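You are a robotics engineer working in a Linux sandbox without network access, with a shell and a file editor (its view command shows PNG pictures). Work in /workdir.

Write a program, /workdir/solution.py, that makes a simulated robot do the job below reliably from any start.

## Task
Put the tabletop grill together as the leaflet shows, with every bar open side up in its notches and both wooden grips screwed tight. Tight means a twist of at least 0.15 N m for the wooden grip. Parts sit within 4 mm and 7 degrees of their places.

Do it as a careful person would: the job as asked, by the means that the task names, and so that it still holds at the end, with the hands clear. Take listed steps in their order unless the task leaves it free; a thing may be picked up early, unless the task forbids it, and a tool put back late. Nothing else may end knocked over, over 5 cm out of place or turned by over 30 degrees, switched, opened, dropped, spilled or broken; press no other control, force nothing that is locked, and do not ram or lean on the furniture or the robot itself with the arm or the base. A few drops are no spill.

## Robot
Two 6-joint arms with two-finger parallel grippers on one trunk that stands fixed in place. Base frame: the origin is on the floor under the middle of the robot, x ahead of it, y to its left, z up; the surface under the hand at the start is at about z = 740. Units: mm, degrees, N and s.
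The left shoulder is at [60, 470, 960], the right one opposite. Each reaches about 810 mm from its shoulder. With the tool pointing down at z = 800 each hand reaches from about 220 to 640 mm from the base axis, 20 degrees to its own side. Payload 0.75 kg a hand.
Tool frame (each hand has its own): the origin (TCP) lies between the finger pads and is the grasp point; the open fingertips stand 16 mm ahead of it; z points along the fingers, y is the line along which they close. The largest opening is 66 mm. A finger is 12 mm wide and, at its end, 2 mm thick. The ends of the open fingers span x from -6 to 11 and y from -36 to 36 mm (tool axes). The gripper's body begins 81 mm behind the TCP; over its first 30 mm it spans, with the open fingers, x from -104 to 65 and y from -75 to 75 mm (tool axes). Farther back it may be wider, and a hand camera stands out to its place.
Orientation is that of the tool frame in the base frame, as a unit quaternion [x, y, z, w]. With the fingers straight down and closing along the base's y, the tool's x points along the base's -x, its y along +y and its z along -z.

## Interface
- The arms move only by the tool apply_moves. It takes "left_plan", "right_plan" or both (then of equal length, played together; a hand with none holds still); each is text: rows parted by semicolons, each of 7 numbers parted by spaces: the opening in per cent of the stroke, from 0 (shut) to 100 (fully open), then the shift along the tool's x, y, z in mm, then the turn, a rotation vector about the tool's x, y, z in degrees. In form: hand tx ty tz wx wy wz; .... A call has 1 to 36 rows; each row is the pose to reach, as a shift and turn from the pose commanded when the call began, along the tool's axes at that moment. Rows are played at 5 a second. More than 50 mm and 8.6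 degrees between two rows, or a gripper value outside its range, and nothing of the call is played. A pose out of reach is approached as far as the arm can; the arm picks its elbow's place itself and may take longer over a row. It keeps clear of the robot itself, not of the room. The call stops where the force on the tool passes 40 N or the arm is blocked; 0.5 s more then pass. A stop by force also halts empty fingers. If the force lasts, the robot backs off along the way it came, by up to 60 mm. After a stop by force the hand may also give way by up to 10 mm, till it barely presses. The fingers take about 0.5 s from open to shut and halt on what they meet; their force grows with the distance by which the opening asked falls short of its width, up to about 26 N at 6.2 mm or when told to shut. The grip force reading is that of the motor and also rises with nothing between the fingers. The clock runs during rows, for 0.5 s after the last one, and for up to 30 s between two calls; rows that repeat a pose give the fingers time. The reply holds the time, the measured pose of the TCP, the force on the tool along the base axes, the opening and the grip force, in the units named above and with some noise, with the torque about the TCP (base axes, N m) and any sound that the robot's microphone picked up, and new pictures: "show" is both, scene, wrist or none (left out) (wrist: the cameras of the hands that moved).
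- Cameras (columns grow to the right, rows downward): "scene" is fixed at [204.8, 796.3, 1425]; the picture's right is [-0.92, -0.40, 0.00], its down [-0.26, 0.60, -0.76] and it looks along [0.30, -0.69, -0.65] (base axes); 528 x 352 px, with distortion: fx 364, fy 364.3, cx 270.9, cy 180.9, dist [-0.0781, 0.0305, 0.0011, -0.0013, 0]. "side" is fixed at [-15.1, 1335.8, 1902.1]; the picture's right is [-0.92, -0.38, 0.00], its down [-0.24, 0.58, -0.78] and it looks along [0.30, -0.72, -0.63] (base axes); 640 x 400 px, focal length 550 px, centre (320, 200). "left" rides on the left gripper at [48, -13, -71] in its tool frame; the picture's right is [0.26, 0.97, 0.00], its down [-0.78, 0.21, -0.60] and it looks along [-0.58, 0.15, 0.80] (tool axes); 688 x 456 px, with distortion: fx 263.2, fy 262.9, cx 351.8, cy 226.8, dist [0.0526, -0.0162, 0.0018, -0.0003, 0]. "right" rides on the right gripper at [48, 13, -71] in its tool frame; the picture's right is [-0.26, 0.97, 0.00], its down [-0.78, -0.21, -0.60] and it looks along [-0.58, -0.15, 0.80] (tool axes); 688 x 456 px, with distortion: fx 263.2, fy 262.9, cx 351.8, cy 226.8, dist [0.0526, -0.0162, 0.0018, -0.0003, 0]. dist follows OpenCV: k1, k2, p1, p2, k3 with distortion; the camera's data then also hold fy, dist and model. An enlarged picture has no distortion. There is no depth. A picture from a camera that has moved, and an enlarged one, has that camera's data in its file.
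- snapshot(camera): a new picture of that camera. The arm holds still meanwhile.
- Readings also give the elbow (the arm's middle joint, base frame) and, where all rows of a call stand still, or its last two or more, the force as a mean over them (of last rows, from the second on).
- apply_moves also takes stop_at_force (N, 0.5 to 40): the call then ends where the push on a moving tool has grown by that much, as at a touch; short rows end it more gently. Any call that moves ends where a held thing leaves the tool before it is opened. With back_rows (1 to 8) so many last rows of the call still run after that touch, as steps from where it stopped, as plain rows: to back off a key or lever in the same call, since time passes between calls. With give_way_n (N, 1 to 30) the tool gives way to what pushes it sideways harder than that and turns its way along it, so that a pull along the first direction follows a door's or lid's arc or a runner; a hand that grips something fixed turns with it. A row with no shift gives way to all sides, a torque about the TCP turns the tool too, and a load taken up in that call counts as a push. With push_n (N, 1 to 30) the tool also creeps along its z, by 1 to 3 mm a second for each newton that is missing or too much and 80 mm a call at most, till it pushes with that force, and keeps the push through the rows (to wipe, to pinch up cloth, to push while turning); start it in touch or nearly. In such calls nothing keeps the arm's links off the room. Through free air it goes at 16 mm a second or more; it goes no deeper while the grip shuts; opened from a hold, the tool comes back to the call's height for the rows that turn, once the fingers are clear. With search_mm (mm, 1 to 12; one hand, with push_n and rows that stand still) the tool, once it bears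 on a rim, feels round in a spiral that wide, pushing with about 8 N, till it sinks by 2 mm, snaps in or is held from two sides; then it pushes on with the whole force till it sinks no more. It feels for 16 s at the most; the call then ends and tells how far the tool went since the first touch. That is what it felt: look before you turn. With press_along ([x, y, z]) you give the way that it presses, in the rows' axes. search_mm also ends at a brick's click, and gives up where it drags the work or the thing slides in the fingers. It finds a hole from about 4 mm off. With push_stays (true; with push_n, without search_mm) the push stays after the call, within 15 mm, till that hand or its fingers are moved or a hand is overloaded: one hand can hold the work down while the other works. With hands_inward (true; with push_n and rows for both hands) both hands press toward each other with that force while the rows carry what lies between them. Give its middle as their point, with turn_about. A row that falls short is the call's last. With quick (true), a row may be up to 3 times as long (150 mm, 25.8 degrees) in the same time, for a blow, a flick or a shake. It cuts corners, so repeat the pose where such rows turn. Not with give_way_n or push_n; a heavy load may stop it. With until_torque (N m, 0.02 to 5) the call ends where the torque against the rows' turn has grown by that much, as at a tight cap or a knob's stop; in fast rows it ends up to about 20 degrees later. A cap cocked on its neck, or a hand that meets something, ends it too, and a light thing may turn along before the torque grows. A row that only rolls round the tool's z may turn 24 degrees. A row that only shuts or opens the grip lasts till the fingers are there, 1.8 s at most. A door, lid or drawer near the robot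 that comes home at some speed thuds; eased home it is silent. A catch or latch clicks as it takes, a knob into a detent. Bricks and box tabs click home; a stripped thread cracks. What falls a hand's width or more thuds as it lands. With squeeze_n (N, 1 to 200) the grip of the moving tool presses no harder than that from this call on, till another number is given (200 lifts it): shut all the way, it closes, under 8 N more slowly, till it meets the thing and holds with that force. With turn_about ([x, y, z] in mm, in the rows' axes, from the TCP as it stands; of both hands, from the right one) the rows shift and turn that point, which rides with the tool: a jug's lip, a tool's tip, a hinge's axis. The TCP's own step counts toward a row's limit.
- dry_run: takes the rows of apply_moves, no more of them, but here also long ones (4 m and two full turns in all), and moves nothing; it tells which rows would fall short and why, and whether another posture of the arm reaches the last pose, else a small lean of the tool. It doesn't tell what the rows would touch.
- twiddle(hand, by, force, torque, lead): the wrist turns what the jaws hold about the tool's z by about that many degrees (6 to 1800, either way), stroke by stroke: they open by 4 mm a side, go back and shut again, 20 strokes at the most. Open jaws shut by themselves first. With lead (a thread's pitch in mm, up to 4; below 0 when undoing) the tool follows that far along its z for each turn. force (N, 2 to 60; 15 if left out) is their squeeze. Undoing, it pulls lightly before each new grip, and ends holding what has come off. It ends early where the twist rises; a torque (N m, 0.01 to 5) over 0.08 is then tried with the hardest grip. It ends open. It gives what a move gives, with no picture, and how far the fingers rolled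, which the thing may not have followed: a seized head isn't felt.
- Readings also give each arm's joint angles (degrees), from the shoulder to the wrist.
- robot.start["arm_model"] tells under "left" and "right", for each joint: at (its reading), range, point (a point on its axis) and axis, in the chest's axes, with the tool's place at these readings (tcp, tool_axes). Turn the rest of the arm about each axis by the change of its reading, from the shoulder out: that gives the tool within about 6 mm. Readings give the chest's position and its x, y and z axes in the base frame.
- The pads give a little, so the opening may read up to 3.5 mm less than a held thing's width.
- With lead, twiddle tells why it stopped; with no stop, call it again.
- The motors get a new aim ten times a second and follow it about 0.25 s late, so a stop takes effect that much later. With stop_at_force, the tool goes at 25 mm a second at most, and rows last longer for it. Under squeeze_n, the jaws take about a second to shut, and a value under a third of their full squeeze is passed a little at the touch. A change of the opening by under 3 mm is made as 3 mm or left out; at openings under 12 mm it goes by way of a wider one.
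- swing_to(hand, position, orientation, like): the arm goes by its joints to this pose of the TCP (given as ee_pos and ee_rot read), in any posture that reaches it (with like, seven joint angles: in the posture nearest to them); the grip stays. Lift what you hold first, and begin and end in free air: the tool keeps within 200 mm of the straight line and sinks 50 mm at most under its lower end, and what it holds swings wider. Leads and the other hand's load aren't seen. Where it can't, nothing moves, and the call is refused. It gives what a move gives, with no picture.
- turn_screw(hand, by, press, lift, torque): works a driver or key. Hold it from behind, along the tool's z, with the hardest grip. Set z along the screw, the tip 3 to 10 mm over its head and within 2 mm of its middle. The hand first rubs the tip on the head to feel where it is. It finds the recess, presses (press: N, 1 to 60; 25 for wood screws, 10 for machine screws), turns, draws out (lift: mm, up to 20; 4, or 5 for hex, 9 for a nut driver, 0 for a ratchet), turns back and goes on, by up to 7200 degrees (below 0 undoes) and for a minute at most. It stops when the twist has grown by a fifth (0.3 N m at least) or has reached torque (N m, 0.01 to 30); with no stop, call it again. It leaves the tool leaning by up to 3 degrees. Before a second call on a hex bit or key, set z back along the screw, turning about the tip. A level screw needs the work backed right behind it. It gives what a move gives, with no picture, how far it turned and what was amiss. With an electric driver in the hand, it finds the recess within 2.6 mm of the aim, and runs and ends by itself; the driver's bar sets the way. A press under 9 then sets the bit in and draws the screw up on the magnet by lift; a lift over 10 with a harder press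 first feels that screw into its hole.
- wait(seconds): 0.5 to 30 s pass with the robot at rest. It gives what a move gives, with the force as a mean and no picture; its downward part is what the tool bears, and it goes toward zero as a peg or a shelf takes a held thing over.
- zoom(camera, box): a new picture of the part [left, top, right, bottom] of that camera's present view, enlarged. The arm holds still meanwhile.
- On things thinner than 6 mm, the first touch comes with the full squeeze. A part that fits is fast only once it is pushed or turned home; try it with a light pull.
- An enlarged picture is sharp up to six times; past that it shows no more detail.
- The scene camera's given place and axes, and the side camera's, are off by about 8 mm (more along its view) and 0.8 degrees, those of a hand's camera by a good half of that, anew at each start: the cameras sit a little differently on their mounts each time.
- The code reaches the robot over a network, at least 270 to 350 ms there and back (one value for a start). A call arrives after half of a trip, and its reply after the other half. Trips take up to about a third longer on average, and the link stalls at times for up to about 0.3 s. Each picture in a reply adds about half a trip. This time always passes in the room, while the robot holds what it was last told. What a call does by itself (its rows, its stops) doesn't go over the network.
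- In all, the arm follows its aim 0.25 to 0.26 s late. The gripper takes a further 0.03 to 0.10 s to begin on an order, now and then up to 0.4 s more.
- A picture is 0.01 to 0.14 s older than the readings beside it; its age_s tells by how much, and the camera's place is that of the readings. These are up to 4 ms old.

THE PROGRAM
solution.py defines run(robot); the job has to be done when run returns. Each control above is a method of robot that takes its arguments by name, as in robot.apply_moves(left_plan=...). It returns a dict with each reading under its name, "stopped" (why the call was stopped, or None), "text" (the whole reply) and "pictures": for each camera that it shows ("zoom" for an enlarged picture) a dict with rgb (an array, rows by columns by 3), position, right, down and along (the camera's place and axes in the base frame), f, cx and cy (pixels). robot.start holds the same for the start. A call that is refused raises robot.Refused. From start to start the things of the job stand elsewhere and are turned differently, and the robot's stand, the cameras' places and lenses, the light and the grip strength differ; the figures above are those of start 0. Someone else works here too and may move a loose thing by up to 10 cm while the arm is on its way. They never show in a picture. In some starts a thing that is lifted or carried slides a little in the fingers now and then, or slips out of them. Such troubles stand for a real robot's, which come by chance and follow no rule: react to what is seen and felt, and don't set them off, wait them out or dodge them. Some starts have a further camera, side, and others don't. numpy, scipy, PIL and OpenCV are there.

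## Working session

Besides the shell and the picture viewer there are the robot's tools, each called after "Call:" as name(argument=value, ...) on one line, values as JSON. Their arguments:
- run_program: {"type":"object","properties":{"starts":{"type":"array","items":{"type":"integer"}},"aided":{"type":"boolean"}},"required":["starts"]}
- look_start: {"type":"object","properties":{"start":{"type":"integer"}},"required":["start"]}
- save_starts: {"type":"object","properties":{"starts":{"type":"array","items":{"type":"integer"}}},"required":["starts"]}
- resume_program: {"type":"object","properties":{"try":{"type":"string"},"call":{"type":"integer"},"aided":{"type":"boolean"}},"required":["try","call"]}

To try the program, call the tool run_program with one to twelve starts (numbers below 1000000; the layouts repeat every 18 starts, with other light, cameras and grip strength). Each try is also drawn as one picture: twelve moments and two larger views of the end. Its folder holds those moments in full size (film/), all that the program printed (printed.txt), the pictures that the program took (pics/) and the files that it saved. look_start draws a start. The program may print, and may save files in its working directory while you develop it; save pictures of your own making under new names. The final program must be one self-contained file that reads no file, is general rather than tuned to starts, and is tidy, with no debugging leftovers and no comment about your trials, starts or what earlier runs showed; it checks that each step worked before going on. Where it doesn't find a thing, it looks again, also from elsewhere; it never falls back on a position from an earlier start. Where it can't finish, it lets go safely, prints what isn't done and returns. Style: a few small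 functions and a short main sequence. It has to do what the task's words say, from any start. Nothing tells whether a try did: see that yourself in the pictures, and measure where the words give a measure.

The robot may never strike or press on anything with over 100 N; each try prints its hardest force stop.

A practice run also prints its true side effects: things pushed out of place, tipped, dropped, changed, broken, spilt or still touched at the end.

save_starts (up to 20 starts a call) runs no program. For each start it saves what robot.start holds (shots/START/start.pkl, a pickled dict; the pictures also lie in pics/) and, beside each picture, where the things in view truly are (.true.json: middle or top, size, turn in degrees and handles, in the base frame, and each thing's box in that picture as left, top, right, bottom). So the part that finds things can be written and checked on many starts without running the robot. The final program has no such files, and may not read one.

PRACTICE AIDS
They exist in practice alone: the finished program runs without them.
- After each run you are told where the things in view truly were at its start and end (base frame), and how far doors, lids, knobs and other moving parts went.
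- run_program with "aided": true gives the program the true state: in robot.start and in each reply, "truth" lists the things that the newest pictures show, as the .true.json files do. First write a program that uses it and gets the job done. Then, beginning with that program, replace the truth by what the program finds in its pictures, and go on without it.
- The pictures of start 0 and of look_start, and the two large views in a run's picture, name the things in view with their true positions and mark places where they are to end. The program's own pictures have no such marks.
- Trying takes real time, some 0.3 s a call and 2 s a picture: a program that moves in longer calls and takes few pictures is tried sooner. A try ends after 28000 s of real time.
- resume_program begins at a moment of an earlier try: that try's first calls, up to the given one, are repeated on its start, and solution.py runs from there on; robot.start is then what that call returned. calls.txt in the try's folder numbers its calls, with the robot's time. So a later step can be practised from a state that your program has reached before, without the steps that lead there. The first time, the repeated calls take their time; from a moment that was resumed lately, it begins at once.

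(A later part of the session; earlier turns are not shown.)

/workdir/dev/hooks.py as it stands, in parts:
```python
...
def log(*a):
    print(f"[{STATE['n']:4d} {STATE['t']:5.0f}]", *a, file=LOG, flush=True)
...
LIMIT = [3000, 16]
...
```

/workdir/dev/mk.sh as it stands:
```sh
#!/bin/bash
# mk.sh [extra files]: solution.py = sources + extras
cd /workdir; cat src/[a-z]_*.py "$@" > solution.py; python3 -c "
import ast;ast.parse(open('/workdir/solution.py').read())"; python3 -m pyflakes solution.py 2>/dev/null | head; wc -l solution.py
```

```bash
cd /workdir; cat runs/037_start190/printed.txt; grep -an "TROUBLE" runs/037_start190/log.txt | head; n=$(grep -an "slid off" runs/037_start190/log.txt | head -1 | cut -d: -f1); sed -n "$((n-60)),$((n+70))p" runs/037_start190/log.txt | grep -av "    move\|  see \|    held\|  hunt" | cut -c1-190
```

```text
A step failed: no wooden grip could be taken to its place
A step failed: no wooden grip could be taken to its place
A step failed: no wooden grip could be taken to its place
A step failed: no wooden grip could be taken to its place
A step failed: no wooden grip could be taken to its place
A step failed: no wooden grip could be taken to its place
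A step failed: the fingers have slid off the wooden grip
The grill is put together.
205:[ 168   410] TROUBLE no wooden grip could be taken to its place
242:[ 202   485] TROUBLE no wooden grip could be taken to its place
246:[ 205   502] TROUBLE no wooden grip could be taken to its place
248:[ 205   502] TROUBLE no wooden grip could be taken to its place
250:[ 205   502] TROUBLE no wooden grip could be taken to its place
252:[ 205   502] TROUBLE no wooden grip could be taken to its place
839:[ 741  1470] TROUBLE the fingers have slid off the wooden grip
842:[ 742  1471] TROUBLE stopped in row 1 (right hand): the held thing left the tool; the commanded pose is now the measured one
[ 672  1313] let_go c=[ 468.3 -306.8  773.1] yaw=-109.3 tilt=0.4
[ 679  1322] relocated grip16 c=[ 467.5 -307.3  773.4] yaw=-109.5 tilt=0.3
[ 679  1322] PUT grip16 c=[ 467.5 -307.3  773.4] yaw=-109.5 tilt=0.3
[ 679  1322] route grip15 15.8 left [  0.  40.   0.   5.   0. -31.] relay [ 391. -101.  757.] 1.0
[ 679  1322] route grip16 0.6 right [  0.  -0.   0.   4.   0. -37.] goal
[ 679  1322] pick grip16 c=[ 467.5 -307.3  773.4] yaw=-109.5 tilt=0.3
[ 685  1338]     nudge right moved [ 0.2  -0.88 -8.1 ] err [ 0.47 -0.61  0.25] max 0.8 elbow 97 F [1.4, 0.1, 4.0]
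[ 686  1339]     nudge right moved [-0.83  1.18 -6.29] err [-0.33  0.7  -0.09] max 0.8 elbow 97 F [0.8, 0.8, 4.9]
[ 687  1340]     nudge right moved [-2.09 -0.84 -6.07] err [-2.67 -0.24 -1.91] max 2.7 elbow 97 F [-7.7, -2.5, 2.9]
[ 688  1341]     nudge right moved [ 3.08 -0.78 -0.37] err [ 0.52 -0.72 -2.28] max 1.1 elbow 97 F [-6.0, -0.8, 3.6]
[ 689  1342]     nudge right moved [-0.24  0.78  0.3 ] err [ 0.09  0.58 -1.96] max 0.6 elbow 97 F [-1.5, -1.0, 1.3]
[ 690  1344] picked w 26.4 [ 0.    0.45  0.    0.21  0.   -1.98]
[ 690  1344] lower grip16
[ 698  1362] insert grip16 c=[422.2 -95.7 801.6] yaw=85.5 tilt=0.6 seat1 [-0.1  -0.64 -0.06 -0.6   1.19 17.45]
[ 699  1364]     nudge right moved [1.71 1.02 2.16] err [0.28 0.12 2.16] max 0.3 elbow 69 F [-11.2, -10.7, 0.6]
[ 700  1365]     nudge right moved [ 0.39 -0.11 -5.29] err [ 0.84 -0.27 -0.78] max 0.9 elbow 69 F [-4.0, -4.3, 2.1]
[ 701  1366]     nudge right moved [ 0.49  1.11 -0.58] err [1.52 1.02 3.92] max 1.9 elbow 69 F [3.5, 1.3, 8.4]
[ 702  1367]     nudge right moved [ 0.99  1.28 -0.58] err [2.6  2.86 3.  ] max 3.9 elbow 69 F [7.6, 5.2, 12.9]
[ 703  1368]     nudge right moved [-2.29 -1.82 -2.25] err [-0.8  -0.85 -2.25] max 1.3 elbow 69 F [3.5, 3.0, 3.0]
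[ 704  1369]     nudge right moved [ 0.1  -0.73 -5.32] err [-0.83 -1.83 -2.48] max 2.0 elbow 69 F [-8.5, -10.6, 2.1]
[ 705  1370]     nudge right moved [ 0.3   0.2  -0.12] err [-0.62 -1.74  4.39] max 1.9 elbow 69 F [-14.5, -16.9, 7.9]
[ 705  1370] inserted 5.5 grip16 [ 0.2   0.43  0.15 -0.43 -0.16  5.49]
[ 707  1378]   roll right -39->148 tcp [ 0.17  0.51 53.42] w 26.2 T 0.05 F [-10.6, -13.1, 7.0]
[ 709  1382]   roll right 148->-159 tcp [-1.97  0.73 53.53] w 34.1 T 0.02 F [1.5, 1.5, 1.2]
[ 710  1384]     nudge right moved [-1.7  -3.08 -0.04] err [-0.89 -1.24 -0.51] max 1.8 elbow 70 F [12.7, 12.2, -3.9]
[ 713  1398]   roll right -160->148 tcp [ 2.03 -1.66 53.18] w 26.2 T 0.11 F [-2.3, -2.2, -0.6]
[ 715  1400]     nudge right moved [1.78 2.58 0.13] err [-0.1   0.93 -0.59] max 0.9 elbow 71 F [4.9, 5.7, -1.1]
[ 716  1404]   roll right 147->-159 tcp [-0.8   0.   53.52] w 34.1 T 0.01 F [4.1, 4.5, -2.2]
[ 719  1415]   roll right -160->147 tcp [-1.68 -1.27 53.1 ] w 26.2 T 0.03 F [2.1, 2.5, -0.3]
[ 721  1420]   roll right 148->-159 tcp [-1.86 -1.49 53.5 ] w 34.1 T -0.04 F [0.8, 0.1, -1.3]
[ 722  1421]     nudge right moved [ 2.6  -1.04  2.74] err [1.29 1.11 2.24] max 2.0 elbow 70 F [-6.5, -6.6, -0.9]
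[ 723  1422]     nudge right moved [-1.35  0.59  0.4 ] err [0.4  1.2  2.64] max 1.3 elbow 70 F [0.6, -0.6, -1.3]
[ 726  1436]   roll right -156->148 tcp [-1.8  -1.63 57.01] w 26.2 T 0.01 F [0.0, 0.3, 0.2]
[ 728  1441]   roll right 148->-159 tcp [-2.87 -2.03 57.31] w 34.1 T 0.0 F [5.1, 5.3, -1.5]
[ 729  1442]     nudge right moved [ 2.71 -2.84  0.1 ] err [0.49 0.68 3.42] max 1.1 elbow 70 F [1.8, 1.8, -2.6]
[ 732  1456]   roll right -164->147 tcp [-0.83 -0.66 57.19] w 26.2 T 0.06 F [1.5, 1.9, -0.2]
[ 734  1458]     nudge right moved [-1.23 -0.12  0.29] err [-0.21  0.78  3.64] max 0.9 elbow 70 F [3.2, 4.5, 0.0]
[ 735  1462]   roll right 153->-159 tcp [-0.82 -0.9  58.11] w 34.1 T 0.02 F [1.2, 1.3, -1.1]
[ 737  1466] STOPPED apply_moves stopped in row 6 (right hand): the torque grew by the amount asked; the commanded pose is now the measured one
[ 737  1466]   text apply_moves ['stopped in row 6 (right hand): the torque grew by the amount asked; the commanded pose is now the measured one']
[ 737  1466]   roll right -160->-123 tcp [-0.35  0.54 58.34] w 26.2 T -0.24 F [4.9, 5.3, 2.0]
[ 738  1467]   roll right -123->-121 tcp [-0.26  0.75 58.34] w 26.2 T 0.34 F [5.7, 5.1, 3.4]
[ 739  1468]   roll right -121->-116 tcp [ 0.28  1.5  58.35] w 25.7 T 0.12 F [0.4, -0.2, -0.1]
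[ 740  1469]   roll right -116->-113 tcp [ 0.72  2.24 58.47] w 25.5 T 0.19 F [3.8, 2.1, 1.0]
[ 741  1470]   roll right -113->-108 tcp [ 4.63 10.89 58.89] w 0.0 T -0.02 F [10.5, 1.4, 2.3]
[ 741  1470] TROUBLE the fingers have slid off the wooden grip
[ 742  1471] STOPPED apply_moves stopped in row 1 (right hand): the held thing left the tool; the commanded pose is now the measured one
[ 742  1471]   text apply_moves ['stopped in row 1 (right hand): the held thing left the tool; the commanded pose is now the measured one']
[ 742  1471] TROUBLE stopped in row 1 (right hand): the held thing left the tool; the commanded pose is now the measured one
[ 750  1488] route grip15 22.3 left [  0. -50.   0.  -5.   0. -31.] relay [ 401. -182.  748.] 1.0
[ 750  1488] route grip16 2.4 right [  0.  -0.   0.   4.   0. -37.] goal
[ 758  1506]     nudge right moved [-0.8  -0.71 -0.82] err [-0.32  0.38  0.16] max 0.6 elbow 71 F [1.6, 2.3, 1.8]
[ 759  1506]     nudge right moved [ 1.1  -1.14 -6.09] err [ 0.81 -0.86  0.88] max 1.3 elbow 72 F [0.1, 0.6, 4.5]
[ 760  1508]     nudge right moved [-1.82  0.77 -6.3 ] err [-0.99 -0.11  0.53] max 1.1 elbow 72 F [1.4, 1.2, 3.7]
[ 761  1509]     nudge right moved [ 0.6  -0.43 -5.8 ] err [-0.39 -0.64 -1.02] max 0.8 elbow 72 F [-1.1, -0.8, 3.3]
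[ 763  1511] STOPPED apply_moves stopped in row 3 (right hand): the torque grew by the amount asked; the commanded pose is now the measured one
[ 763  1511]   text apply_moves ['stopped in row 3 (right hand): the torque grew by the amount asked; the commanded pose is now the measured one']
[ 763  1511]   roll right -23->-19 tcp [ 2.09 -0.08 56.51] w 26.2 T -0.34 F [3.2, 4.2, 1.6]
[ 764  1512]   roll right -19->-18 tcp [ 2.2  -0.17 56.51] w 26.2 T 0.27 F [-2.2, -3.5, -1.6]
[ 765  1513]   roll right -18->-14 tcp [ 2.32 -0.46 56.71] w 26.2 T 0.36 F [-2.8, -2.9, 0.0]
[ 766  1514]   roll right -14->-10 tcp [ 1.91 -0.4  56.61] w 26.0 T 0.29 F [4.9, 4.1, 3.2]
[ 767  1515]   roll right -10->-5 tcp [ 2.15 -0.78 56.7 ] w 26.2 T 0.2 F [-8.4, -7.3, -2.5]
[ 767  1515] SCREWED True
[ 778  1538] relocated grip16 c=[419.1 -95.1 785. ] yaw=84.7 tilt=0.4 seat1 [ 0.37 -0.1   0.   -0.    0.27  0.91]
[ 778  1538] PUT grip16 c=[419.1 -95.1 785. ] yaw=84.7 tilt=0.4 seat1 [ 0.37 -0.1   0.   -0.    0.27  0.91]
[ 778  1538] route grip15 0.6 left [  0.  -0.   0.   4.   0. -37.] goal
[ 778  1538] pick grip15 c=[472.4 291.2 765.4] yaw=-22.3 tilt=0.1 seat0 [  0.08  -0.04  -1.96   2.88  56.21 -18.55]
[ 784  1552]     nudge left moved [ 0.3   0.3  -2.24] err [-2.11  0.88 -5.13] max 2.3 elbow 95 F [-1.6, -0.4, 3.2]
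[ 785  1554]     nudge left moved [ 3.99 -0.79  6.3 ] err [2.   0.52 1.16] max 2.2 elbow 94 F [-9.9, 4.1, 0.1]
[ 786  1554]     nudge left moved [-0.69 -0.54 -0.88] err [ 1.33 -0.01  0.28] max 1.3 elbow 94 F [5.2, -1.1, 3.0]
[ 787  1556]     nudge left moved [-1.88 -0.36 -0.8 ] err [-0.62 -0.34 -0.52] max 0.8 elbow 94 F [0.2, 0.5, 1.2]
[ 788  1557]     nudge left moved [ 1.77 -0.32 -3.75] err [ 1.34 -0.67  2.53] max 1.5 elbow 95 F [2.4, -1.8, 4.3]
[ 789  1558]     nudge left moved [-0.67  0.44 -8.6 ] err [ 0.66 -0.23 -0.12] max 0.7 elbow 95 F [3.1, -1.4, 4.1]
[ 790  1559]     nudge left moved [-1.79 -0.34 -4.96] err [-1.2  -0.64 -0.83] max 1.4 elbow 95 F [3.0, -2.0, 3.4]
[ 791  1560]     nudge left moved [0.32 1.47 0.13] err [-0.83  0.86 -0.7 ] max 1.2 elbow 96 F [4.4, -2.1, -5.8]
[ 792  1561]     nudge left moved [ 0.5  -0.7   0.12] err [-0.33  0.04 -0.57] max 0.3 elbow 96 F [7.1, -3.3, -4.9]
[ 793  1562] picked w 26.2 [0.   0.67 0.   0.85 0.   0.31]
[ 793  1562] lower grip15
[ 799  1575] insert grip15 c=[447.4 239.3 796.9] yaw=-95.7 tilt=0.7 seat0 [-0.52  0.51 -0.5   0.27 -2.62 12.98]
[ 800  1577]     nudge left moved [ 1.33  1.11 -0.45] err [-1.33  0.84 -0.45] max 1.6 elbow 94 F [-1.0, -0.4, 2.0]
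[ 801  1578]     nudge left moved [ 1.44 -0.48 -0.01] err [ 0.46  0.07 -0.46] max 0.5 elbow 94 F [-7.6, 3.4, -0.3]
[ 802  1580]     nudge left moved [ 2.39 -0.43  0.36] err [ 3.46 -0.44  4.86] max 3.5 elbow 94 F [6.3, -1.1, 8.1]
[ 803  1581]     nudge left moved [ 0.18 -0.23 -0.2 ] err [ 3.76 -0.74  3.17] max 3.9 elbow 94 F [3.4, 0.2, 9.1]
[ 804  1582]     nudge left moved [-0.23  0.22 -0.03] err [ 2.7  -1.95 -0.03] max 3.5 elbow 94 F [10.0, -4.7, 7.5]
[ 805  1583]     nudge left moved [-4.    2.74 -0.84] err [-0.89  1.29 -0.85] max 1.6 elbow 94 F [4.1, -0.3, 2.3]
[ 806  1584]     nudge left moved [-0.32  0.8   0.16] err [-0.45  3.75  0.16] max 3.8 elbow 94 F [3.2, 1.3, 4.0]
[ 807  1585]     nudge left moved [ 0.08 -0.41 -0.22] err [-1.1   4.54 -0.22] max 4.7 elbow 94 F [-3.1, 7.2, 6.7]
[ 808  1586]     nudge left moved [-0.26 -7.93 -0.73] err [-2.08 -4.17 -0.72] max 4.9 elbow 94 F [3.4, 0.2, 5.4]
[ 809  1587]     nudge left moved [ 0.69 -0.08 -4.92] err [-1.87 -3.99 -2.75] max 4.5 elbow 94 F [-10.4, 5.0, -0.4]
[ 810  1588]     nudge left moved [ 1.56  4.97 -2.  ] err [-0.21  0.95  2.5 ] max 1.0 elbow 94 F [5.5, -2.7, 10.9]
[ 811  1589]     nudge left moved [-0.06 -0.04 -0.15] err [-0.1   1.07  2.27] max 1.1 elbow 94 F [1.1, 1.2, 13.2]
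```

```bash
cd /workdir; cat runs/037_start183/printed.txt; grep -av "    move\|    nudge\|  see \|  roll \|    held\|  hunt" runs/037_start183/log.txt | grep -a "grip\|TROUBLE\|DRAG\|SHOVE\|shove" | cut -c1-170 | head -70
```

```text
A step failed: no wooden grip could be taken to its place
A step failed: no wooden grip could be taken to its place
A step failed: no wooden grip could be taken to its place
A step failed: no wooden grip could be taken to its place
A step failed: no wooden grip could be taken to its place
A step failed: no wooden grip could be taken to its place
A step failed: no wooden grip could be taken to its place
A step failed: stopped in row 6 (right hand): the held thing left the tool; the commanded pose is now the measured one
A step failed: no wooden grip could be taken to its place
A step failed: no wooden grip could be taken to its place
A step failed: no wooden grip could be taken to its place
A step failed: no wooden grip could be taken to its place
The grill is put together.
[  38   122] FOUND grip15 c=[ 667.5 -335.5  773.9] yaw=-1.7 tilt=0.2
[  38   122] FOUND grip16 lost
[  38   122] FIND grip16 (np.float64(544.6022191528041), np.float64(-246.2172730436703))
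[  62   210] VERIFY grip16 [ 726.47 -296.66  753.47] 0.0
[  84   285] DRAG [-75. -53.] [620.39  87.19] -90.1 to [582.14  95.1 ] -82.3
[ 100   330] DRAGGED [584.62 100.73] -80.3 short 520.6022848787294
[ 100   330] DRAG [  0. -53.] [584.62 100.73] -80.3 to [528.86  79.52] -78.4
[ 118   361] DRAGGED [528.67  84.11] -77.8 short 277.74034891071784
[ 118   361] DRAG [  0. -53.] [528.67  84.11] -77.8 to [495.94  95.09] -80.9
[ 138   395] DRAGGED [496.71  97.97] -79.8 short 188.00388221142498
[ 138   395] DRAG [-120.5   47.5] [496.71  97.97] -79.8 to [518.38  86.35] -90.3
[ 160   432] DRAGGED [510.4   78.13] -88.7 short 137.31808069627868
[ 160   432] DRAG [  0. -53.] [510.4   78.13] -88.7 to [443.82 101.85] -92.9
[ 181   468] DRAGGED [440.96 102.76] -92.4 short 11.847966867176638
[ 181   468] DRAG [-120.5  -12.5] [440.96 102.76] -92.4 to [441.65  78.8 ] -92.1
[ 201   502] DRAGGED [439.21  75.49] -91.9 short 0.0
[ 204   509] REEXAMINE grip16 4 c=[ 730.6 -272.9  754.2] yaw=91.2 tilt=90.0
[ 207   514] route grip15 22.5 right [  0. -25.   0.  -2.   0. -29.] relay [436.  16. 790.] 1.0
[ 207   514] route grip16 inf left [  0.  -0.   0.   4.   0. -37.] goal
[ 207   514] pick grip15 c=[ 666.9 -334.9  774.5] yaw=-1.7 tilt=0.2
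[ 217   534] lower grip15
[ 224   550] insert grip15 c=[433.5  12.6 820.5] yaw=49.1 tilt=0.3
[ 229   556] inserted -0.5 grip15 [-0.05 -0.42  0.03  2.19 -0.12 -0.53]
[ 236   565] relocated grip15 c=[436.8  17.2 815. ] yaw=49.0 tilt=0.1
[ 236   565] PUT grip15 c=[436.8  17.2 815. ] yaw=49.0 tilt=0.1
[ 236   565] route grip15 11.6 left [  0.  25.   0.   4.   0. -30.] relay [384. 394. 740.] 1.0
[ 236   565] route grip16 inf left [  0.  -0.   0.   4.   0. -37.] goal
[ 236   565] pick grip15 c=[436.8  17.2 815. ] yaw=49.0 tilt=0.1
[ 246   587] lower grip15
[ 254   606] insert grip15 c=[386.9 393.8 771.7] yaw=-9.2 tilt=1.4
[ 260   614] inserted 0.7 grip15 [ 0.12  0.13 -0.06 -0.81  0.5   0.69]
[ 267   623] relocated grip15 c=[383.2 394.3 765.5] yaw=-9.6 tilt=0.3
[ 267   623] PUT grip15 c=[383.2 394.3 765.5] yaw=-9.6 tilt=0.3
[ 267   623] route grip15 0.6 left [  0.  -0.   0.   4.   0. -37.] goal
[ 267   623] route grip16 inf left [  0.  -0.   0.   4.   0. -37.] goal
[ 267   623] route grip16 inf left [  0.  -0.   0.   4.   0. -37.] goal
[ 267   623] TROUBLE no wooden grip could be taken to its place
[ 270   634] route grip16 inf left [  0.  -0.   0.   4.   0. -37.] goal
[ 270   634] TROUBLE no wooden grip could be taken to its place
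[ 270   634] route grip16 inf left [  0.  -0.   0.   4.   0. -37.] goal
[ 270   634] TROUBLE no wooden grip could be taken to its place
[ 270   634] route grip16 inf left [  0.  -0.   0.   4.   0. -37.] goal
[ 270   634] TROUBLE no wooden grip could be taken to its place
[ 270   634] route grip16 inf left [  0.  -0.   0.   4.   0. -37.] goal
[ 270   634] TROUBLE no wooden grip could be taken to its place
[ 270   634] route grip16 inf left [  0.  -0.   0.   4.   0. -37.] goal
[ 270   634] TROUBLE no wooden grip could be taken to its place
[ 270   634] route grip16 inf left [  0.  -0.   0.   4.   0. -37.] goal
[ 270   634] TROUBLE no wooden grip could be taken to its place
[ 281   655] TROUBLE stopped in row 6 (right hand): the held thing left the tool; the commanded pose is now the measured one
[ 678  1371] REEXAMINE grip15 3 c=[382.8 394.3 765.6] yaw=-9.6 tilt=0.3
[ 750  1486] route grip15 18.3 left [  0. -40.   0.  -4.   0. -30.] relay [ 404. -155.  748.] 1.0
[ 750  1486] route grip16 29.4 right [ -11. -122.  122.   -2.   -4.  -25.] relay [ 477. -327.  761.] -0.0
[ 750  1486] pick grip15 c=[382.7 394.4 765.8] yaw=-9.6 tilt=0.5
[ 759  1509] lower grip15
[ 771  1543] insert grip15 c=[ 399.1 -154.5  777.1] yaw=-51.9 tilt=1.3
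[ 778  1552] inserted 1.0 grip15 [-0.1  -0.14 -0.19  0.37 -0.54  0.98]
[ 785  1560] relocated grip15 c=[ 403.9 -155.2  774. ] yaw=-52.3 tilt=0.8
[ 785  1560] PUT grip15 c=[ 403.9 -155.2  774. ] yaw=-52.3 tilt=0.8
[ 785  1560] route grip15 0.7 right [  0.  -0.   0.   4.   0. -37.] goal
[ 785  1560] route grip16 29.5 right [ -11. -122.  122.   -2.   -4.  -25.] relay [ 483. -233.  761.] -0.0
[ 785  1560] pick grip15 c=[ 403.9 -155.2  774. ] yaw=-52.3 tilt=0.8
[ 795  1584] lower grip15
[ 801  1596] insert grip15 c=[430.9 -90.9 800. ] yaw=88.1 tilt=0.4 seat1 [ 0.42  0.08  0.    0.94  3.16 15.88]
[ 810  1607] inserted 4.7 grip15 [-0.12 -0.08 -0.01  0.11 -0.6   4.72]
[ 848  1705] relocated grip15 c=[434.1 -92.4 784.8] yaw=88.1 tilt=0.2 seat1 [-0.04  0.14 -0.   -0.48 -0.27  0.72]
[ 848  1705] PUT grip15 c=[434.1 -92.4 784.8] yaw=88.1 tilt=0.2 seat1 [-0.04  0.14 -0.   -0.48 -0.27  0.72]
[ 848  1705] route grip16 inf left [  0.  -0.   0.   4.   0. -37.] goal
[ 848  1705] TROUBLE no wooden grip could be taken to its place
[ 852  1722] route grip16 46.5 right [ -11. -122.  122.   -2.   -4.  -25.] relay [ 467. -240.  761.] -0.0
```

```bash
cd /workdir; grep -av "    move\|    nudge\|  see \|  roll \|    held\|  hunt" runs/037_start183/log.txt | awk -F'[][ ]+' '$2>=848' | cut -c1-170 | head -40; echo; grep -av "    move\|    nudge\|  see \|  roll \|    held\|  hunt" runs/037_start190/log.txt | grep -a "grip\|TROUBLE\|DRAG\|SHOVE\|shove" | cut -c1-170 | head -40; cat src/k_drag.py | sed -n 95,152p
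```

```text
[ 848  1705] relocated grip15 c=[434.1 -92.4 784.8] yaw=88.1 tilt=0.2 seat1 [-0.04  0.14 -0.   -0.48 -0.27  0.72]
[ 848  1705] PUT grip15 c=[434.1 -92.4 784.8] yaw=88.1 tilt=0.2 seat1 [-0.04  0.14 -0.   -0.48 -0.27  0.72]
[ 848  1705] route grip16 inf left [  0.  -0.   0.   4.   0. -37.] goal
[ 848  1705] TROUBLE no wooden grip could be taken to its place
[ 852  1722] route grip16 46.5 right [ -11. -122.  122.   -2.   -4.  -25.] relay [ 467. -240.  761.] -0.0
[ 852  1722] pick grip16 c=[ 729.7 -274.   754.4] yaw=74.5 tilt=89.9
[ 862  1741] picked w 49.2 [ 0.   -0.17  0.    0.47  0.    0.15]
[ 862  1741] lower grip16
[ 869  1758] insert grip16 c=[ 442.1 -229.9  767.9] yaw=-111.1 tilt=89.7
[ 875  1765] inserted 0.1 grip16 [ 0.26 -0.14 -0.24 -0.61 -0.02 -1.55]
[ 875  1765] let_go c=[ 445.3 -230.7  761.5] yaw=-111.5 tilt=90.2
[ 882  1774] relocated grip16 c=[ 444.4 -231.8  761.3] yaw=-111.3 tilt=90.7
[ 882  1774] PUT grip16 c=[ 444.4 -231.8  761.3] yaw=-111.3 tilt=90.7
[ 882  1774] route grip16 inf left [  0.  -0.   0.   4.   0. -37.] goal
[ 882  1774] TROUBLE no wooden grip could be taken to its place
[ 884  1787] route grip16 inf left [  0.  -0.   0.   4.   0. -37.] goal
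[ 884  1787] TROUBLE no wooden grip could be taken to its place
[ 884  1787] route grip16 inf left [  0.  -0.   0.   4.   0. -37.] goal
[ 884  1787] TROUBLE no wooden grip could be taken to its place
[ 884  1787] route grip16 32.4 right [  0. -40.   0.  -4.   0. -30.] relay [ 398. -166.  748.] 1.0
[ 884  1787] pick grip16 c=[ 444.4 -231.8  761.3] yaw=-111.3 tilt=90.7
[ 900  1820] picked w 26.2 [ 0.    0.13  0.    1.28  0.   -1.48]
[ 900  1820] lower grip16
[ 907  1838] insert grip16 c=[ 398.5 -168.9  778.5] yaw=101.2 tilt=0.9
[ 914  1846] inserted 0.9 grip16 [-0.17 -0.47 -0.23  1.47 -0.36  0.91]
[ 914  1846] let_go c=[ 399.6 -164.6  773.8] yaw=101.1 tilt=0.5
[ 921  1855] relocated grip16 c=[ 399.4 -164.8  773.4] yaw=101.3 tilt=0.5
[ 921  1855] PUT grip16 c=[ 399.4 -164.8  773.4] yaw=101.3 tilt=0.5
[ 921  1855] route grip16 19.6 left [  0.  50.   0.   6.   0. -32.] relay [439. 295. 740.] 1.0
[ 921  1855] pick grip16 c=[ 399.4 -164.8  773.4] yaw=101.3 tilt=0.5
[ 934  1882] picked w 26.2 [0.   0.43 0.   0.22 0.   0.65]
[ 934  1882] lower grip16
[ 945  1920] insert grip16 c=[439.5 296.8 775. ] yaw=101.1 tilt=1.6 seat0 [-0.31 -1.62 -2.   53.43 -6.88 -8.96]
[ 953  1929] inserted 1.1 grip16 [-0.1   0.53  0.22 -1.09  0.04  1.07]
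[ 953  1929] let_go c=[439.  293.7 766.1] yaw=101.3 tilt=0.5 seat0 [ -0.06   0.5   -1.86  49.71  -5.52 -17.91]
[ 960  1938] relocated grip16 c=[439.  293.9 766.1] yaw=101.0 tilt=0.4 seat0 [ -0.09  -0.41  -2.08  50.21  -5.59 -17.94]
[ 960  1938] PUT grip16 c=[439.  293.9 766.1] yaw=101.0 tilt=0.4 seat0 [ -0.09  -0.41  -2.08  50.21  -5.59 -17.94]
[ 960  1938] route grip16 0.6 left [  0.  -0.   0.   4.   0. -37.] goal
[ 960  1938] pick grip16 c=[439.  293.9 766.1] yaw=101.0 tilt=0.4 seat0 [ -0.09  -0.41  -2.08  50.21  -5.59 -17.94]
[ 969  1955] picked w 26.2 [ 0.    0.03  0.   -1.07  0.   -0.25]

[  38   118] FOUND grip15 c=[ 677.1 -280.4  773.9] yaw=3.4 tilt=0.3
[  38   118] FOUND grip16 lost
[  38   118] FIND grip16 (np.float64(549.293005316539), np.float64(-252.18710180105697))
[  60   200] VERIFY grip16 [ 692.6  -364.63  761.54] -0.0
[  66   224] DRAG [  0. -53.] [557.49  85.2 ] -90.7 to [473.49  85.34] -90.6
[  86   261] DRAGGED [459.01  76.13] -89.5 short 10.394409443302493
[  86   261] DRAG [ 75. -53.] [459.01  76.13] -89.5 to [440.2   72.25] -93.6
[ 103   289] DRAGGED [437.29  71.99] -94.4 short 0.0
[ 103   289] route grip15 21.8 right [  0. -25.   0.  -2.   0. -29.] relay [444.  63. 790.] 1.0
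[ 103   289] route grip16 41.2 right [  -5. -125.  125.   -1.   -6.  -25.] relay [502. -90. 771.] -0.0
[ 103   289] pick grip15 c=[ 677.  -280.5  774.7] yaw=3.4 tilt=0.2
[ 112   312] lower grip15
[ 120   333] insert grip15 c=[443.   64.1 820.1] yaw=55.4 tilt=1.8
[ 127   341] inserted -0.3 grip15 [ 0.14 -0.72 -0.32  2.18 -0.6  -0.26]
[ 134   350] relocated grip15 c=[445.3  63.4 814.9] yaw=55.2 tilt=0.3
[ 134   350] PUT grip15 c=[445.3  63.4 814.9] yaw=55.2 tilt=0.3
[ 134   350] route grip15 10.2 left [  0.  -0.   0.   4.   0. -37.] relay [472. 290. 740.] 1.0
[ 134   350] route grip16 35.1 right [  0. -50.   0.  -5.   0. -31.] relay [390. -99. 757.] 1.0
[ 134   350] pick grip15 c=[445.3  63.4 814.9] yaw=55.2 tilt=0.3
[ 147   377] lower grip15
[ 155   395] insert grip15 c=[469.7 292.4 769.2] yaw=-22.2 tilt=0.4 seat0 [  0.18  -0.32  -2.73   1.3   56.45 -14.81]
[ 161   402] inserted 0.3 grip15 [-0.04 -0.45 -0.13  1.17  0.96  0.34]
[ 168   410] relocated grip15 c=[472.6 291.  765. ] yaw=-22.2 tilt=0.6 seat0 [ -0.47   0.38  -2.79   4.32  55.84 -19.01]
[ 168   410] PUT grip15 c=[472.6 291.  765. ] yaw=-22.2 tilt=0.6 seat0 [ -0.47   0.38  -2.79   4.32  55.84 -19.01]
[ 168   410] route grip15 0.5 left [  0.  -0.   0.   4.   0. -37.] goal
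[ 168   410] route grip16 34.6 right [ -11. -122.  122.   -2.   -4.  -25.] relay [446.  -3. 804.] 0.0
[ 168   410] route grip16 inf left [  0.  -0.   0.   4.   0. -37.] goal
[ 168   410] TROUBLE no wooden grip could be taken to its place
[ 171   428] route grip16 29.0 right [  0. -65.   0.  -6.   0. -32.] relay [ 398. -227.  761.] 0.0
[ 171   428] pick grip16 c=[ 674.5 -347.5  762.8] yaw=-105.5 tilt=90.3
[ 180   447] lower grip16
[ 188   469] insert grip16 c=[ 407.7 -250.1  766.5] yaw=-69.9 tilt=89.1
[ 195   477] inserted 1.6 grip16 [ 0.36  0.2   0.19 -1.57  2.59 -0.53]
[ 202   485] relocated grip16 c=[ 409.2 -250.8  762.5] yaw=-54.0 tilt=89.6
[ 202   485] PUT grip16 c=[ 409.2 -250.8  762.5] yaw=-54.0 tilt=89.6
[ 202   485] route grip16 inf left [  0.  -0.   0.   4.   0. -37.] goal
[ 202   485] TROUBLE no wooden grip could be taken to its place
[ 205   502] route grip16 inf left [  0.  -0.   0.   4.   0. -37.] goal
[ 205   502] TROUBLE no wooden grip could be taken to its place
[ 205   502] route grip16 inf left [  0.  -0.   0.   4.   0. -37.] goal
        follow(world, arm, line(arm, arm.tool(), target @ grasp.tool, 6))
        settle(world, arm, target @ grasp.tool, FINGERTIPS, 5)
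    finally:
        tip = shift(*(arm.tool() @ shift(4, 0, 16))[:2, 3])
        guesses = [tip @ turn("z", angle) @ shift(*-(target @ spot)[:2, 3]) @ target for angle in (0, -5, 5, -10, 10)]
        let_go(world, arm, grasp.opening)
        relocate(world, box, [(guess, LEVEL) for guess in guesses], look_over(world, arm, (*target[:2, 3], 170), [], enlarge=False))


def draw_near(world):
    """Slides the firebox over the table until the hands can reach all its seats."""
    for _ in range(10):
        spot, target = plan_drag(world) if shortfall(world, world.box.pose) else (None, None)
        if spot is None:
            return
        with attempt(world):
            drag(world, spot, target)


def plan_shove(world, thing):
    """The arm, a tool pose beside a part, and the push from there that best clears the part for a grasp."""
    kind, shape, count, relief = thing.kind, thing.shape, 2000, obstacles(world, thing)
    skin, poses = carry(thing.pose, shape.skin), np.tile(thing.pose @ shift(*shape.middle), (count, 1, 1))
    spots = RANDOM.choice(skin[skin[:, 2] <= np.quantile(skin[:, 2], 0.7)], count)
    ways = turn("z", heading(thing.pose) + RANDOM.integers(48, size=count) * 180 / len(kind.spins))
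    pushes = ways[:, :3, 0] * RANDOM.uniform(15, 70, (count, 1))
    tools = (shift(*spots.T) @ ways @ shift(-10) @ turn("z", 90 * RANDOM.integers(4, size=count))
             @ turn("y", RANDOM.normal(180, 18, count)) @ shift(-4, 0, -16))
    costs = np.array([tool_costs(arm, tools, 0, obstacles(world)) for arm in world.arms]) + norm(pushes, axis=1) / 20
    for k in range(4):
        poses = trailed(poses, spots + k * pushes / 4, pushes / 4, 0.6 * shape.radius)
        points = carry(poses, shape.skin[::1 + len(shape.skin) // 100] - shape.middle)[..., None, :]
        costs += 100 * (relief.room(points) < -2).mean(1)
        costs += [tool_costs(arm, shift(*pushes.T * (k + 1) / 4) @ tools, 0, relief) / 2 for arm in world.arms]
    costs += 60 * (relief.room(points, 15) < -2).mean(1) + 99 * (poses[:, 0, 3] < world.table[:, 0].min() + 30)
    costs += np.maximum(0, remoteness(poses[:, :3, 3]).min(0) - 560) / 2
    few = np.argsort(costs.min(0))[:40]
    best = few[(costs.min(0)[few] + grasp_costs(world, thing, poses[few] @ shift(*-shape.middle)).clip(0, 40)).argmin()]
    if costs[:, best].min() == np.inf:
        raise Trouble(f"the fingers cannot get at the {kind.name}")
    return world.arms[costs[:, best].argmin()], tools[best], pushes[best] + 6 * unit(pushes[best])


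def shove(world, thing):
    """Pushes a part that is hemmed in with the shut fingertips."""
    arm, tool, push = plan_shove(world, thing)
    travel(world, arm, arm.joints(tool @ HOVER))
    recheck(world, thing, take_picture(world, arm))
    set_opening(world, arm, 0)
    for left in (25, 0):
        follow(world, arm, line(arm, arm.tool(), tool @ shift(z=-left), 10))
        settle(world, arm, tool @ shift(z=-left), FINGERTIPS, 1.5)
    thing.lose()
    for share in np.linspace(0, 1, int(norm(push) / 8) + 2)[1:]:
        nudge(world, arm, shift(*share * push) @ tool, FINGERTIPS, 0.3)
    let_go(world, arm, 0)
```

```bash
cd /workdir; cat > dev/rolled.py <<'EOF'


LIMIT[:] = [4000, 24]
_rims = shows_rims
def shows_rims(w, v, t):
    r = _rims(w, v, t); STATE["rims"] = STATE.get("rims", 0) + 1
    if STATE["rims"] in (1, 6): log("FORCED alarm"); return False
    return r
EOF
dev/mk.sh dev/hooks.py dev/rolled.py
```

```text
2282 solution.py
```

Call:
run_program(starts=[195,197,199,200,203,206])

```text
start 195: the program ran to its end; ended at 1939 s after 907 calls; force stops 0; side effects: none; picture: runs/041_start195/film.png
truly, at the start (base frame, mm): grill firebox middle [465.0, -10.0, 787.0], turned -90.0 degrees; grill bar middle [555.0, 444.0, 752.0], turned 91.0 degrees; grill bar middle [458.0, 397.0, 761.0], turned -99.0 degrees; grill bar middle [453.0, 367.0, 761.0], turned -99.0 degrees; grill bar middle [448.0, 337.0, 761.0], turned -99.0 degrees; grill bar middle [444.0, 308.0, 761.0], turned -99.0 degrees; grill bar middle [439.0, 278.0, 761.0], turned -99.0 degrees; grill bar middle [435.0, 249.0, 761.0], turned -99.0 degrees; notched bearer middle [443.0, -257.0, 766.0], turned 3.0 degrees; notched bearer middle [445.0, -295.0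, 766.0], turned 3.0 degrees; grease gutter middle [447.0, -337.0, 756.0], turned 3.0 degrees; coal pan middle [360.0, -444.0, 767.0], turned 177.0 degrees; grease cup middle [518.0, -408.0, 765.0], turned -87.0 degrees; wooden grip middle [574.0, -380.0, 773.0], turned -87.0 degrees; wooden grip middle [576.0, -475.0, 756.0], turned 172.0 degrees; grill bar board middle [448.0, 337.0, 751.0], turned -99.0 degrees
truly, at the end (base frame, mm): grill firebox middle [422.0, -3.0, 787.0], turned -104.0 degrees; grill bar middle [420.0, -94.0, 845.0], turned 76.0 degrees; grill bar middle [456.0, 51.0, 845.0], turned -104.0 degrees; grill bar middle [449.0, 22.0, 845.0], turned -104.0 degrees; grill bar middle [463.0, 80.0, 845.0], turned -104.0 degrees; grill bar middle [440.0, -7.0, 845.0], turned 76.0 degrees; grill bar middle [432.0, -36.0, 845.0], turned -104.0 degrees; grill bar middle [427.0, -65.0, 845.0], turned -104.0 degrees; notched bearer middle [488.0, -19.0, 830.0], turned 76.0 degrees; notched bearer middle [391.0, 5.0, 830.0], turned 76.0 degrees; grease gutter middle [354.0, 14.0, 826.0], turned -104.0 degrees; coal pan middle [439.0, -7.0, 808.0], turned 76.0 degrees; grease cup middle [347.0, 16.0, 776.0], turned -106.0 degrees; wooden grip middle [463.0, 160.0, 784.0], turned -88.0 degrees; wooden grip middle [382.0, -166.0, 784.0], turned 50.0 degrees; grill parts board middle [447.0, -351.0, 750.0], turned -87.0 degrees
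A step failed: the bar is not open side up
A step failed: the bar is not open side up
The grill is put together.

start 197: the program ran to its end; ended at 2202 s after 1029 calls; force stops 0; side effects: none; picture: runs/041_start197/film.png
truly, at the start (base frame, mm): grill firebox middle [467.0, 137.0, 787.0], turned -91.0 degrees; grill bar middle [386.0, 567.0, 761.0], turned -77.0 degrees; grill bar middle [393.0, 538.0, 761.0], turned -77.0 degrees; grill bar middle [399.0, 509.0, 761.0], turned -77.0 degrees; grill bar middle [406.0, 479.0, 761.0], turned -77.0 degrees; grill bar middle [412.0, 450.0, 761.0], turned -77.0 degrees; grill bar middle [419.0, 421.0, 761.0], turned -77.0 degrees; grill bar middle [426.0, 391.0, 761.0], turned -77.0 degrees; notched bearer middle [461.0, -101.0, 766.0], turned -3.0 degrees; notched bearer middle [459.0, -139.0, 766.0], turned -3.0 degrees; grease gutter middle [457.0, -181.0, 756.0], turned -3.0 degrees; coal pan middle [354.0, -290.0, 767.0], turned 173.0 degrees; grease cup middle [517.0, -285.0, 765.0], turned -73.0 degrees; wooden grip middle [579.0, -237.0, 773.0], turned -93.0 degrees; wooden grip middle [559.0, -414.0, 754.0], turned -96.0 degrees; grill parts board middle [456.0, -195.0, 750.0], turned -93.0 degrees
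truly, at the end (base frame, mm): grill firebox middle [357.0, 131.0, 787.0], turned -93.0 degrees; grill bar middle [373.0, 40.0, 846.0], turned 88.0 degrees; grill bar middle [375.0, 130.0, 846.0], turned -92.0 degrees; grill bar middle [379.0, 220.0, 846.0], turned -92.0 degrees; grill bar middle [379.0, 190.0, 846.0], turned -92.0 degrees; grill bar middle [376.0, 160.0, 846.0], turned -92.0 degrees; grill bar middle [374.0, 100.0, 846.0], turned -92.0 degrees; grill bar middle [373.0, 70.0, 846.0], turned 88.0 degrees; notched bearer middle [425.0, 128.0, 830.0], turned 87.0 degrees; notched bearer middle [325.0, 132.0, 830.0], turned 87.0 degrees; grease gutter middle [288.0, 135.0, 826.0], turned -93.0 degrees; coal pan middle [375.0, 131.0, 808.0], turned 87.0 degrees; grease cup middle [280.0, 135.0, 776.0], turned -137.0 degrees; wooden grip middle [365.0, 299.0, 784.0], turned -75.0 degrees; wooden grip middle [350.0, -37.0, 784.0], turned 48.0 degrees; grill bar board middle [406.0, 482.0, 751.0], turned -77.0 degrees
A step failed: the grease cup has moved
A step failed: the bar is not open side up
A step failed: the bar is not open side up
The grill is put together.

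start 199: the program ran to its end; ended at 1853 s after 872 calls; force stops 0; side effects: none; picture: runs/041_start199/film.png
truly, at the start (base frame, mm): grill firebox middle [405.0, -66.0, 787.0], turned -93.0 degrees; grill bar middle [391.0, 364.0, 761.0], turned -99.0 degrees; grill bar middle [386.0, 335.0, 761.0], turned -99.0 degrees; grill bar middle [381.0, 305.0, 761.0], turned -99.0 degrees; grill bar middle [376.0, 275.0, 761.0], turned -99.0 degrees; grill bar middle [371.0, 246.0, 761.0], turned -99.0 degrees; grill bar middle [367.0, 216.0, 761.0], turned -99.0 degrees; grill bar middle [362.0, 187.0, 761.0], turned -99.0 degrees; notched bearer middle [400.0, -301.0, 766.0], turned 0.0 degrees; notched bearer middle [400.0, -339.0, 766.0], turned 0.0 degrees; grease gutter middle [442.0, -376.0, 756.0], turned -177.0 degrees; coal pan middle [281.0, -472.0, 767.0], turned -1.0 degrees; grease cup middle [475.0, -441.0, 765.0], turned 38.0 degrees; wooden grip middle [525.0, -430.0, 773.0], turned -90.0 degrees; wooden grip middle [525.0, -480.0, 773.0], turned -90.0 degrees; grill bar board middle [376.0, 275.0, 751.0], turned -99.0 degrees
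truly, at the end (base frame, mm): grill firebox middle [408.0, -67.0, 787.0], turned -94.0 degrees; grill bar middle [431.0, 21.0, 846.0], turned -94.0 degrees; grill bar middle [427.0, -39.0, 846.0], turned 86.0 degrees; grill bar middle [428.0, -9.0, 846.0], turned -94.0 degrees; grill bar middle [425.0, -68.0, 846.0], turned 86.0 degrees; grill bar middle [423.0, -98.0, 846.0], turned -94.0 degrees; grill bar middle [420.0, -128.0, 846.0], turned -94.0 degrees; grill bar middle [419.0, -158.0, 846.0], turned 86.0 degrees; notched bearer middle [375.0, -65.0, 831.0], turned 86.0 degrees; notched bearer middle [476.0, -72.0, 830.0], turned -94.0 degrees; grease gutter middle [337.0, -62.0, 826.0], turned 87.0 degrees; coal pan middle [425.0, -69.0, 808.0], turned 86.0 degrees; grease cup middle [330.0, -62.0, 776.0], turned -146.0 degrees; wooden grip middle [419.0, 101.0, 784.0], turned -49.0 degrees; wooden grip middle [397.0, -234.0, 784.0], turned -4.0 degrees; grill parts board middle [400.0, -396.0, 750.0], turned -90.0 degrees
A step failed: the bar is not open side up
A step failed: the bar is not open side up
The grill is put together.

start 200: the program ran to its end; ended at 1954 s after 872 calls; force stops 0; side effects: none; picture: runs/041_start200/film.png
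truly, at the start (base frame, mm): grill firebox middle [491.0, 33.0, 787.0], turned -93.0 degrees; grill bar middle [441.0, 457.0, 761.0], turned -90.0 degrees; grill bar middle [441.0, 427.0, 761.0], turned -90.0 degrees; grill bar middle [441.0, 397.0, 761.0], turned -90.0 degrees; grill bar middle [441.0, 367.0, 761.0], turned -90.0 degrees; grill bar middle [441.0, 337.0, 761.0], turned -90.0 degrees; grill bar middle [441.0, 307.0, 761.0], turned -90.0 degrees; grill bar middle [442.0, 277.0, 761.0], turned -90.0 degrees; notched bearer middle [450.0, -201.0, 766.0], turned 0.0 degrees; notched bearer middle [450.0, -239.0, 766.0], turned 0.0 degrees; grease gutter middle [450.0, -281.0, 756.0], turned 0.0 degrees; coal pan middle [362.0, -403.0, 767.0], turned -161.0 degrees; grease cup middle [518.0, -355.0, 765.0], turned -90.0 degrees; wooden grip middle [575.0, -330.0, 773.0], turned -90.0 degrees; wooden grip middle [577.0, -396.0, 762.0], turned -155.0 degrees; grill parts board middle [450.0, -295.0, 750.0], turned -90.0 degrees
truly, at the end (base frame, mm): grill firebox middle [424.0, 30.0, 787.0], turned -91.0 degrees; grill bar middle [440.0, -60.0, 845.0], turned 89.0 degrees; grill bar middle [443.0, 30.0, 845.0], turned 89.0 degrees; grill bar middle [444.0, 120.0, 845.0], turned -91.0 degrees; grill bar middle [442.0, 0.0, 845.0], turned -91.0 degrees; grill bar middle [444.0, 90.0, 845.0], turned -91.0 degrees; grill bar middle [443.0, 60.0, 845.0], turned -91.0 degrees; grill bar middle [441.0, -30.0, 845.0], turned 89.0 degrees; notched bearer middle [391.0, 31.0, 830.0], turned 89.0 degrees; notched bearer middle [491.0, 29.0, 830.0], turned -91.0 degrees; grease gutter middle [353.0, 31.0, 826.0], turned -91.0 degrees; coal pan middle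 [442.0, 31.0, 808.0], turned 89.0 degrees; grease cup middle [346.0, 33.0, 776.0], turned -114.0 degrees; wooden grip middle [428.0, 198.0, 784.0], turned -36.0 degrees; wooden grip middle [420.0, -138.0, 784.0], turned -9.0 degrees; grill bar board middle [441.0, 365.0, 751.0], turned -90.0 degrees
A step failed: the bar is not open side up
A step failed: the bar is not open side up
A step failed: the bar is not open side up
The grill is put together.

start 203: the program ran to its end; ended at 2000 s after 936 calls; force stops 0; side effects: none; picture: runs/041_start203/film.png
truly, at the start (base frame, mm): grill firebox middle [405.0, 139.0, 787.0], turned -91.0 degrees; grill bar middle [465.0, 566.0, 761.0], turned -96.0 degrees; grill bar middle [462.0, 536.0, 761.0], turned -96.0 degrees; grill bar middle [459.0, 506.0, 761.0], turned -96.0 degrees; grill bar middle [455.0, 477.0, 761.0], turned -96.0 degrees; grill bar middle [452.0, 447.0, 761.0], turned -96.0 degrees; grill bar middle [449.0, 417.0, 761.0], turned -96.0 degrees; grill bar middle [446.0, 387.0, 761.0], turned -96.0 degrees; notched bearer middle [407.0, -106.0, 766.0], turned -1.0 degrees; notched bearer middle [406.0, -144.0, 766.0], turned -1.0 degrees; grease gutter middle [406.0, -186.0, 756.0], turned -1.0 degrees; coal pan middle [300.0, -304.0, 767.0], turned 36.0 degrees; grease cup middle [461.0, -295.0, 765.0], turned 4.0 degrees; wooden grip middle [530.0, -236.0, 773.0], turned -91.0 degrees; wooden grip middle [530.0, -286.0, 773.0], turned -91.0 degrees; grill bar board middle [455.0, 477.0, 751.0], turned -96.0 degrees
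truly, at the end (base frame, mm): grill firebox middle [310.0, 139.0, 787.0], turned -89.0 degrees; grill bar middle [328.0, 110.0, 845.0], turned -89.0 degrees; grill bar middle [326.0, 170.0, 845.0], turned -89.0 degrees; grill bar middle [327.0, 140.0, 845.0], turned -89.0 degrees; grill bar middle [329.0, 80.0, 845.0], turned -89.0 degrees; grill bar middle [331.0, 50.0, 845.0], turned -89.0 degrees; grill bar middle [326.0, 230.0, 845.0], turned -89.0 degrees; grill bar middle [325.0, 200.0, 845.0], turned -89.0 degrees; notched bearer middle [378.0, 141.0, 830.0], turned 91.0 degrees; notched bearer middle [277.0, 139.0, 830.0], turned 91.0 degrees; grease gutter middle [240.0, 137.0, 826.0], turned -88.0 degrees; coal pan middle [327.0, 141.0, 808.0], turned -88.0 degrees; grease cup middle [231.0, 137.0, 776.0], turned 67.0 degrees; wooden grip middle [305.0, 307.0, 784.0], turned -39.0 degrees; wooden grip middle [314.0, -29.0, 784.0], turned 39.0 degrees; grill bar board middle [456.0, 478.0, 751.0], turned -96.0 degrees
A step failed: the bar is not open side up
A step failed: the bar is not open side up
A step failed: stopped in row 11 (left hand): the held thing left the tool; the commanded pose is now the measured one
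The grill is put together.

start 206: the program ran to its end; ended at 2055 s after 963 calls; force stops 0; side effects: none; picture: runs/041_start206/film.png
truly, at the start (base frame, mm): grill firebox middle [515.0, 81.0, 787.0], turned -92.0 degrees; grill bar middle [438.0, 518.0, 761.0], turned -98.0 degrees; grill bar middle [434.0, 488.0, 761.0], turned -98.0 degrees; grill bar middle [430.0, 458.0, 761.0], turned -98.0 degrees; grill bar middle [426.0, 428.0, 761.0], turned -98.0 degrees; grill bar middle [422.0, 399.0, 761.0], turned -98.0 degrees; grill bar middle [418.0, 369.0, 761.0], turned -98.0 degrees; grill bar middle [414.0, 339.0, 761.0], turned -98.0 degrees; notched bearer middle [450.0, -151.0, 766.0], turned 0.0 degrees; notched bearer middle [450.0, -189.0, 766.0], turned 0.0 degrees; grease gutter middle [450.0, -231.0, 756.0], turned 0.0 degrees; coal pan middle [378.0, -321.0, 767.0], turned -165.0 degrees; grease cup middle [518.0, -305.0, 765.0], turned -90.0 degrees; wooden grip middle [575.0, -280.0, 773.0], turned -90.0 degrees; wooden grip middle [566.0, -354.0, 762.0], turned -161.0 degrees; grill parts board middle [450.0, -245.0, 750.0], turned -90.0 degrees
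truly, at the end (base frame, mm): grill firebox middle [430.0, 86.0, 787.0], turned -91.0 degrees; grill bar middle [448.0, 56.0, 845.0], turned 89.0 degrees; grill bar middle [448.0, 26.0, 845.0], turned -91.0 degrees; grill bar middle [448.0, -4.0, 845.0], turned 89.0 degrees; grill bar middle [450.0, 146.0, 845.0], turned -91.0 degrees; grill bar middle [449.0, 116.0, 845.0], turned -91.0 degrees; grill bar middle [448.0, 86.0, 845.0], turned 89.0 degrees; grill bar middle [451.0, 176.0, 845.0], turned -91.0 degrees; notched bearer middle [498.0, 85.0, 830.0], turned 89.0 degrees; notched bearer middle [398.0, 87.0, 830.0], turned 89.0 degrees; grease gutter middle [360.0, 87.0, 826.0], turned -91.0 degrees; coal pan middle [449.0, 87.0, 808.0], turned 89.0 degrees; grease cup middle [353.0, 89.0, 776.0], turned -33.0 degrees; wooden grip middle [433.0, 254.0, 784.0], turned -40.0 degrees; wooden grip middle [428.0, -82.0, 784.0], turned -97.0 degrees; grill bar board middle [426.0, 428.0, 751.0], turned -98.0 degrees
A step failed: the bar is not open side up
A step failed: the bar is not open side up
A step failed: no bar could be taken to its place
A step failed: the fingers shut to 0.0 mm on the wooden grip
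The grill is put together.
```

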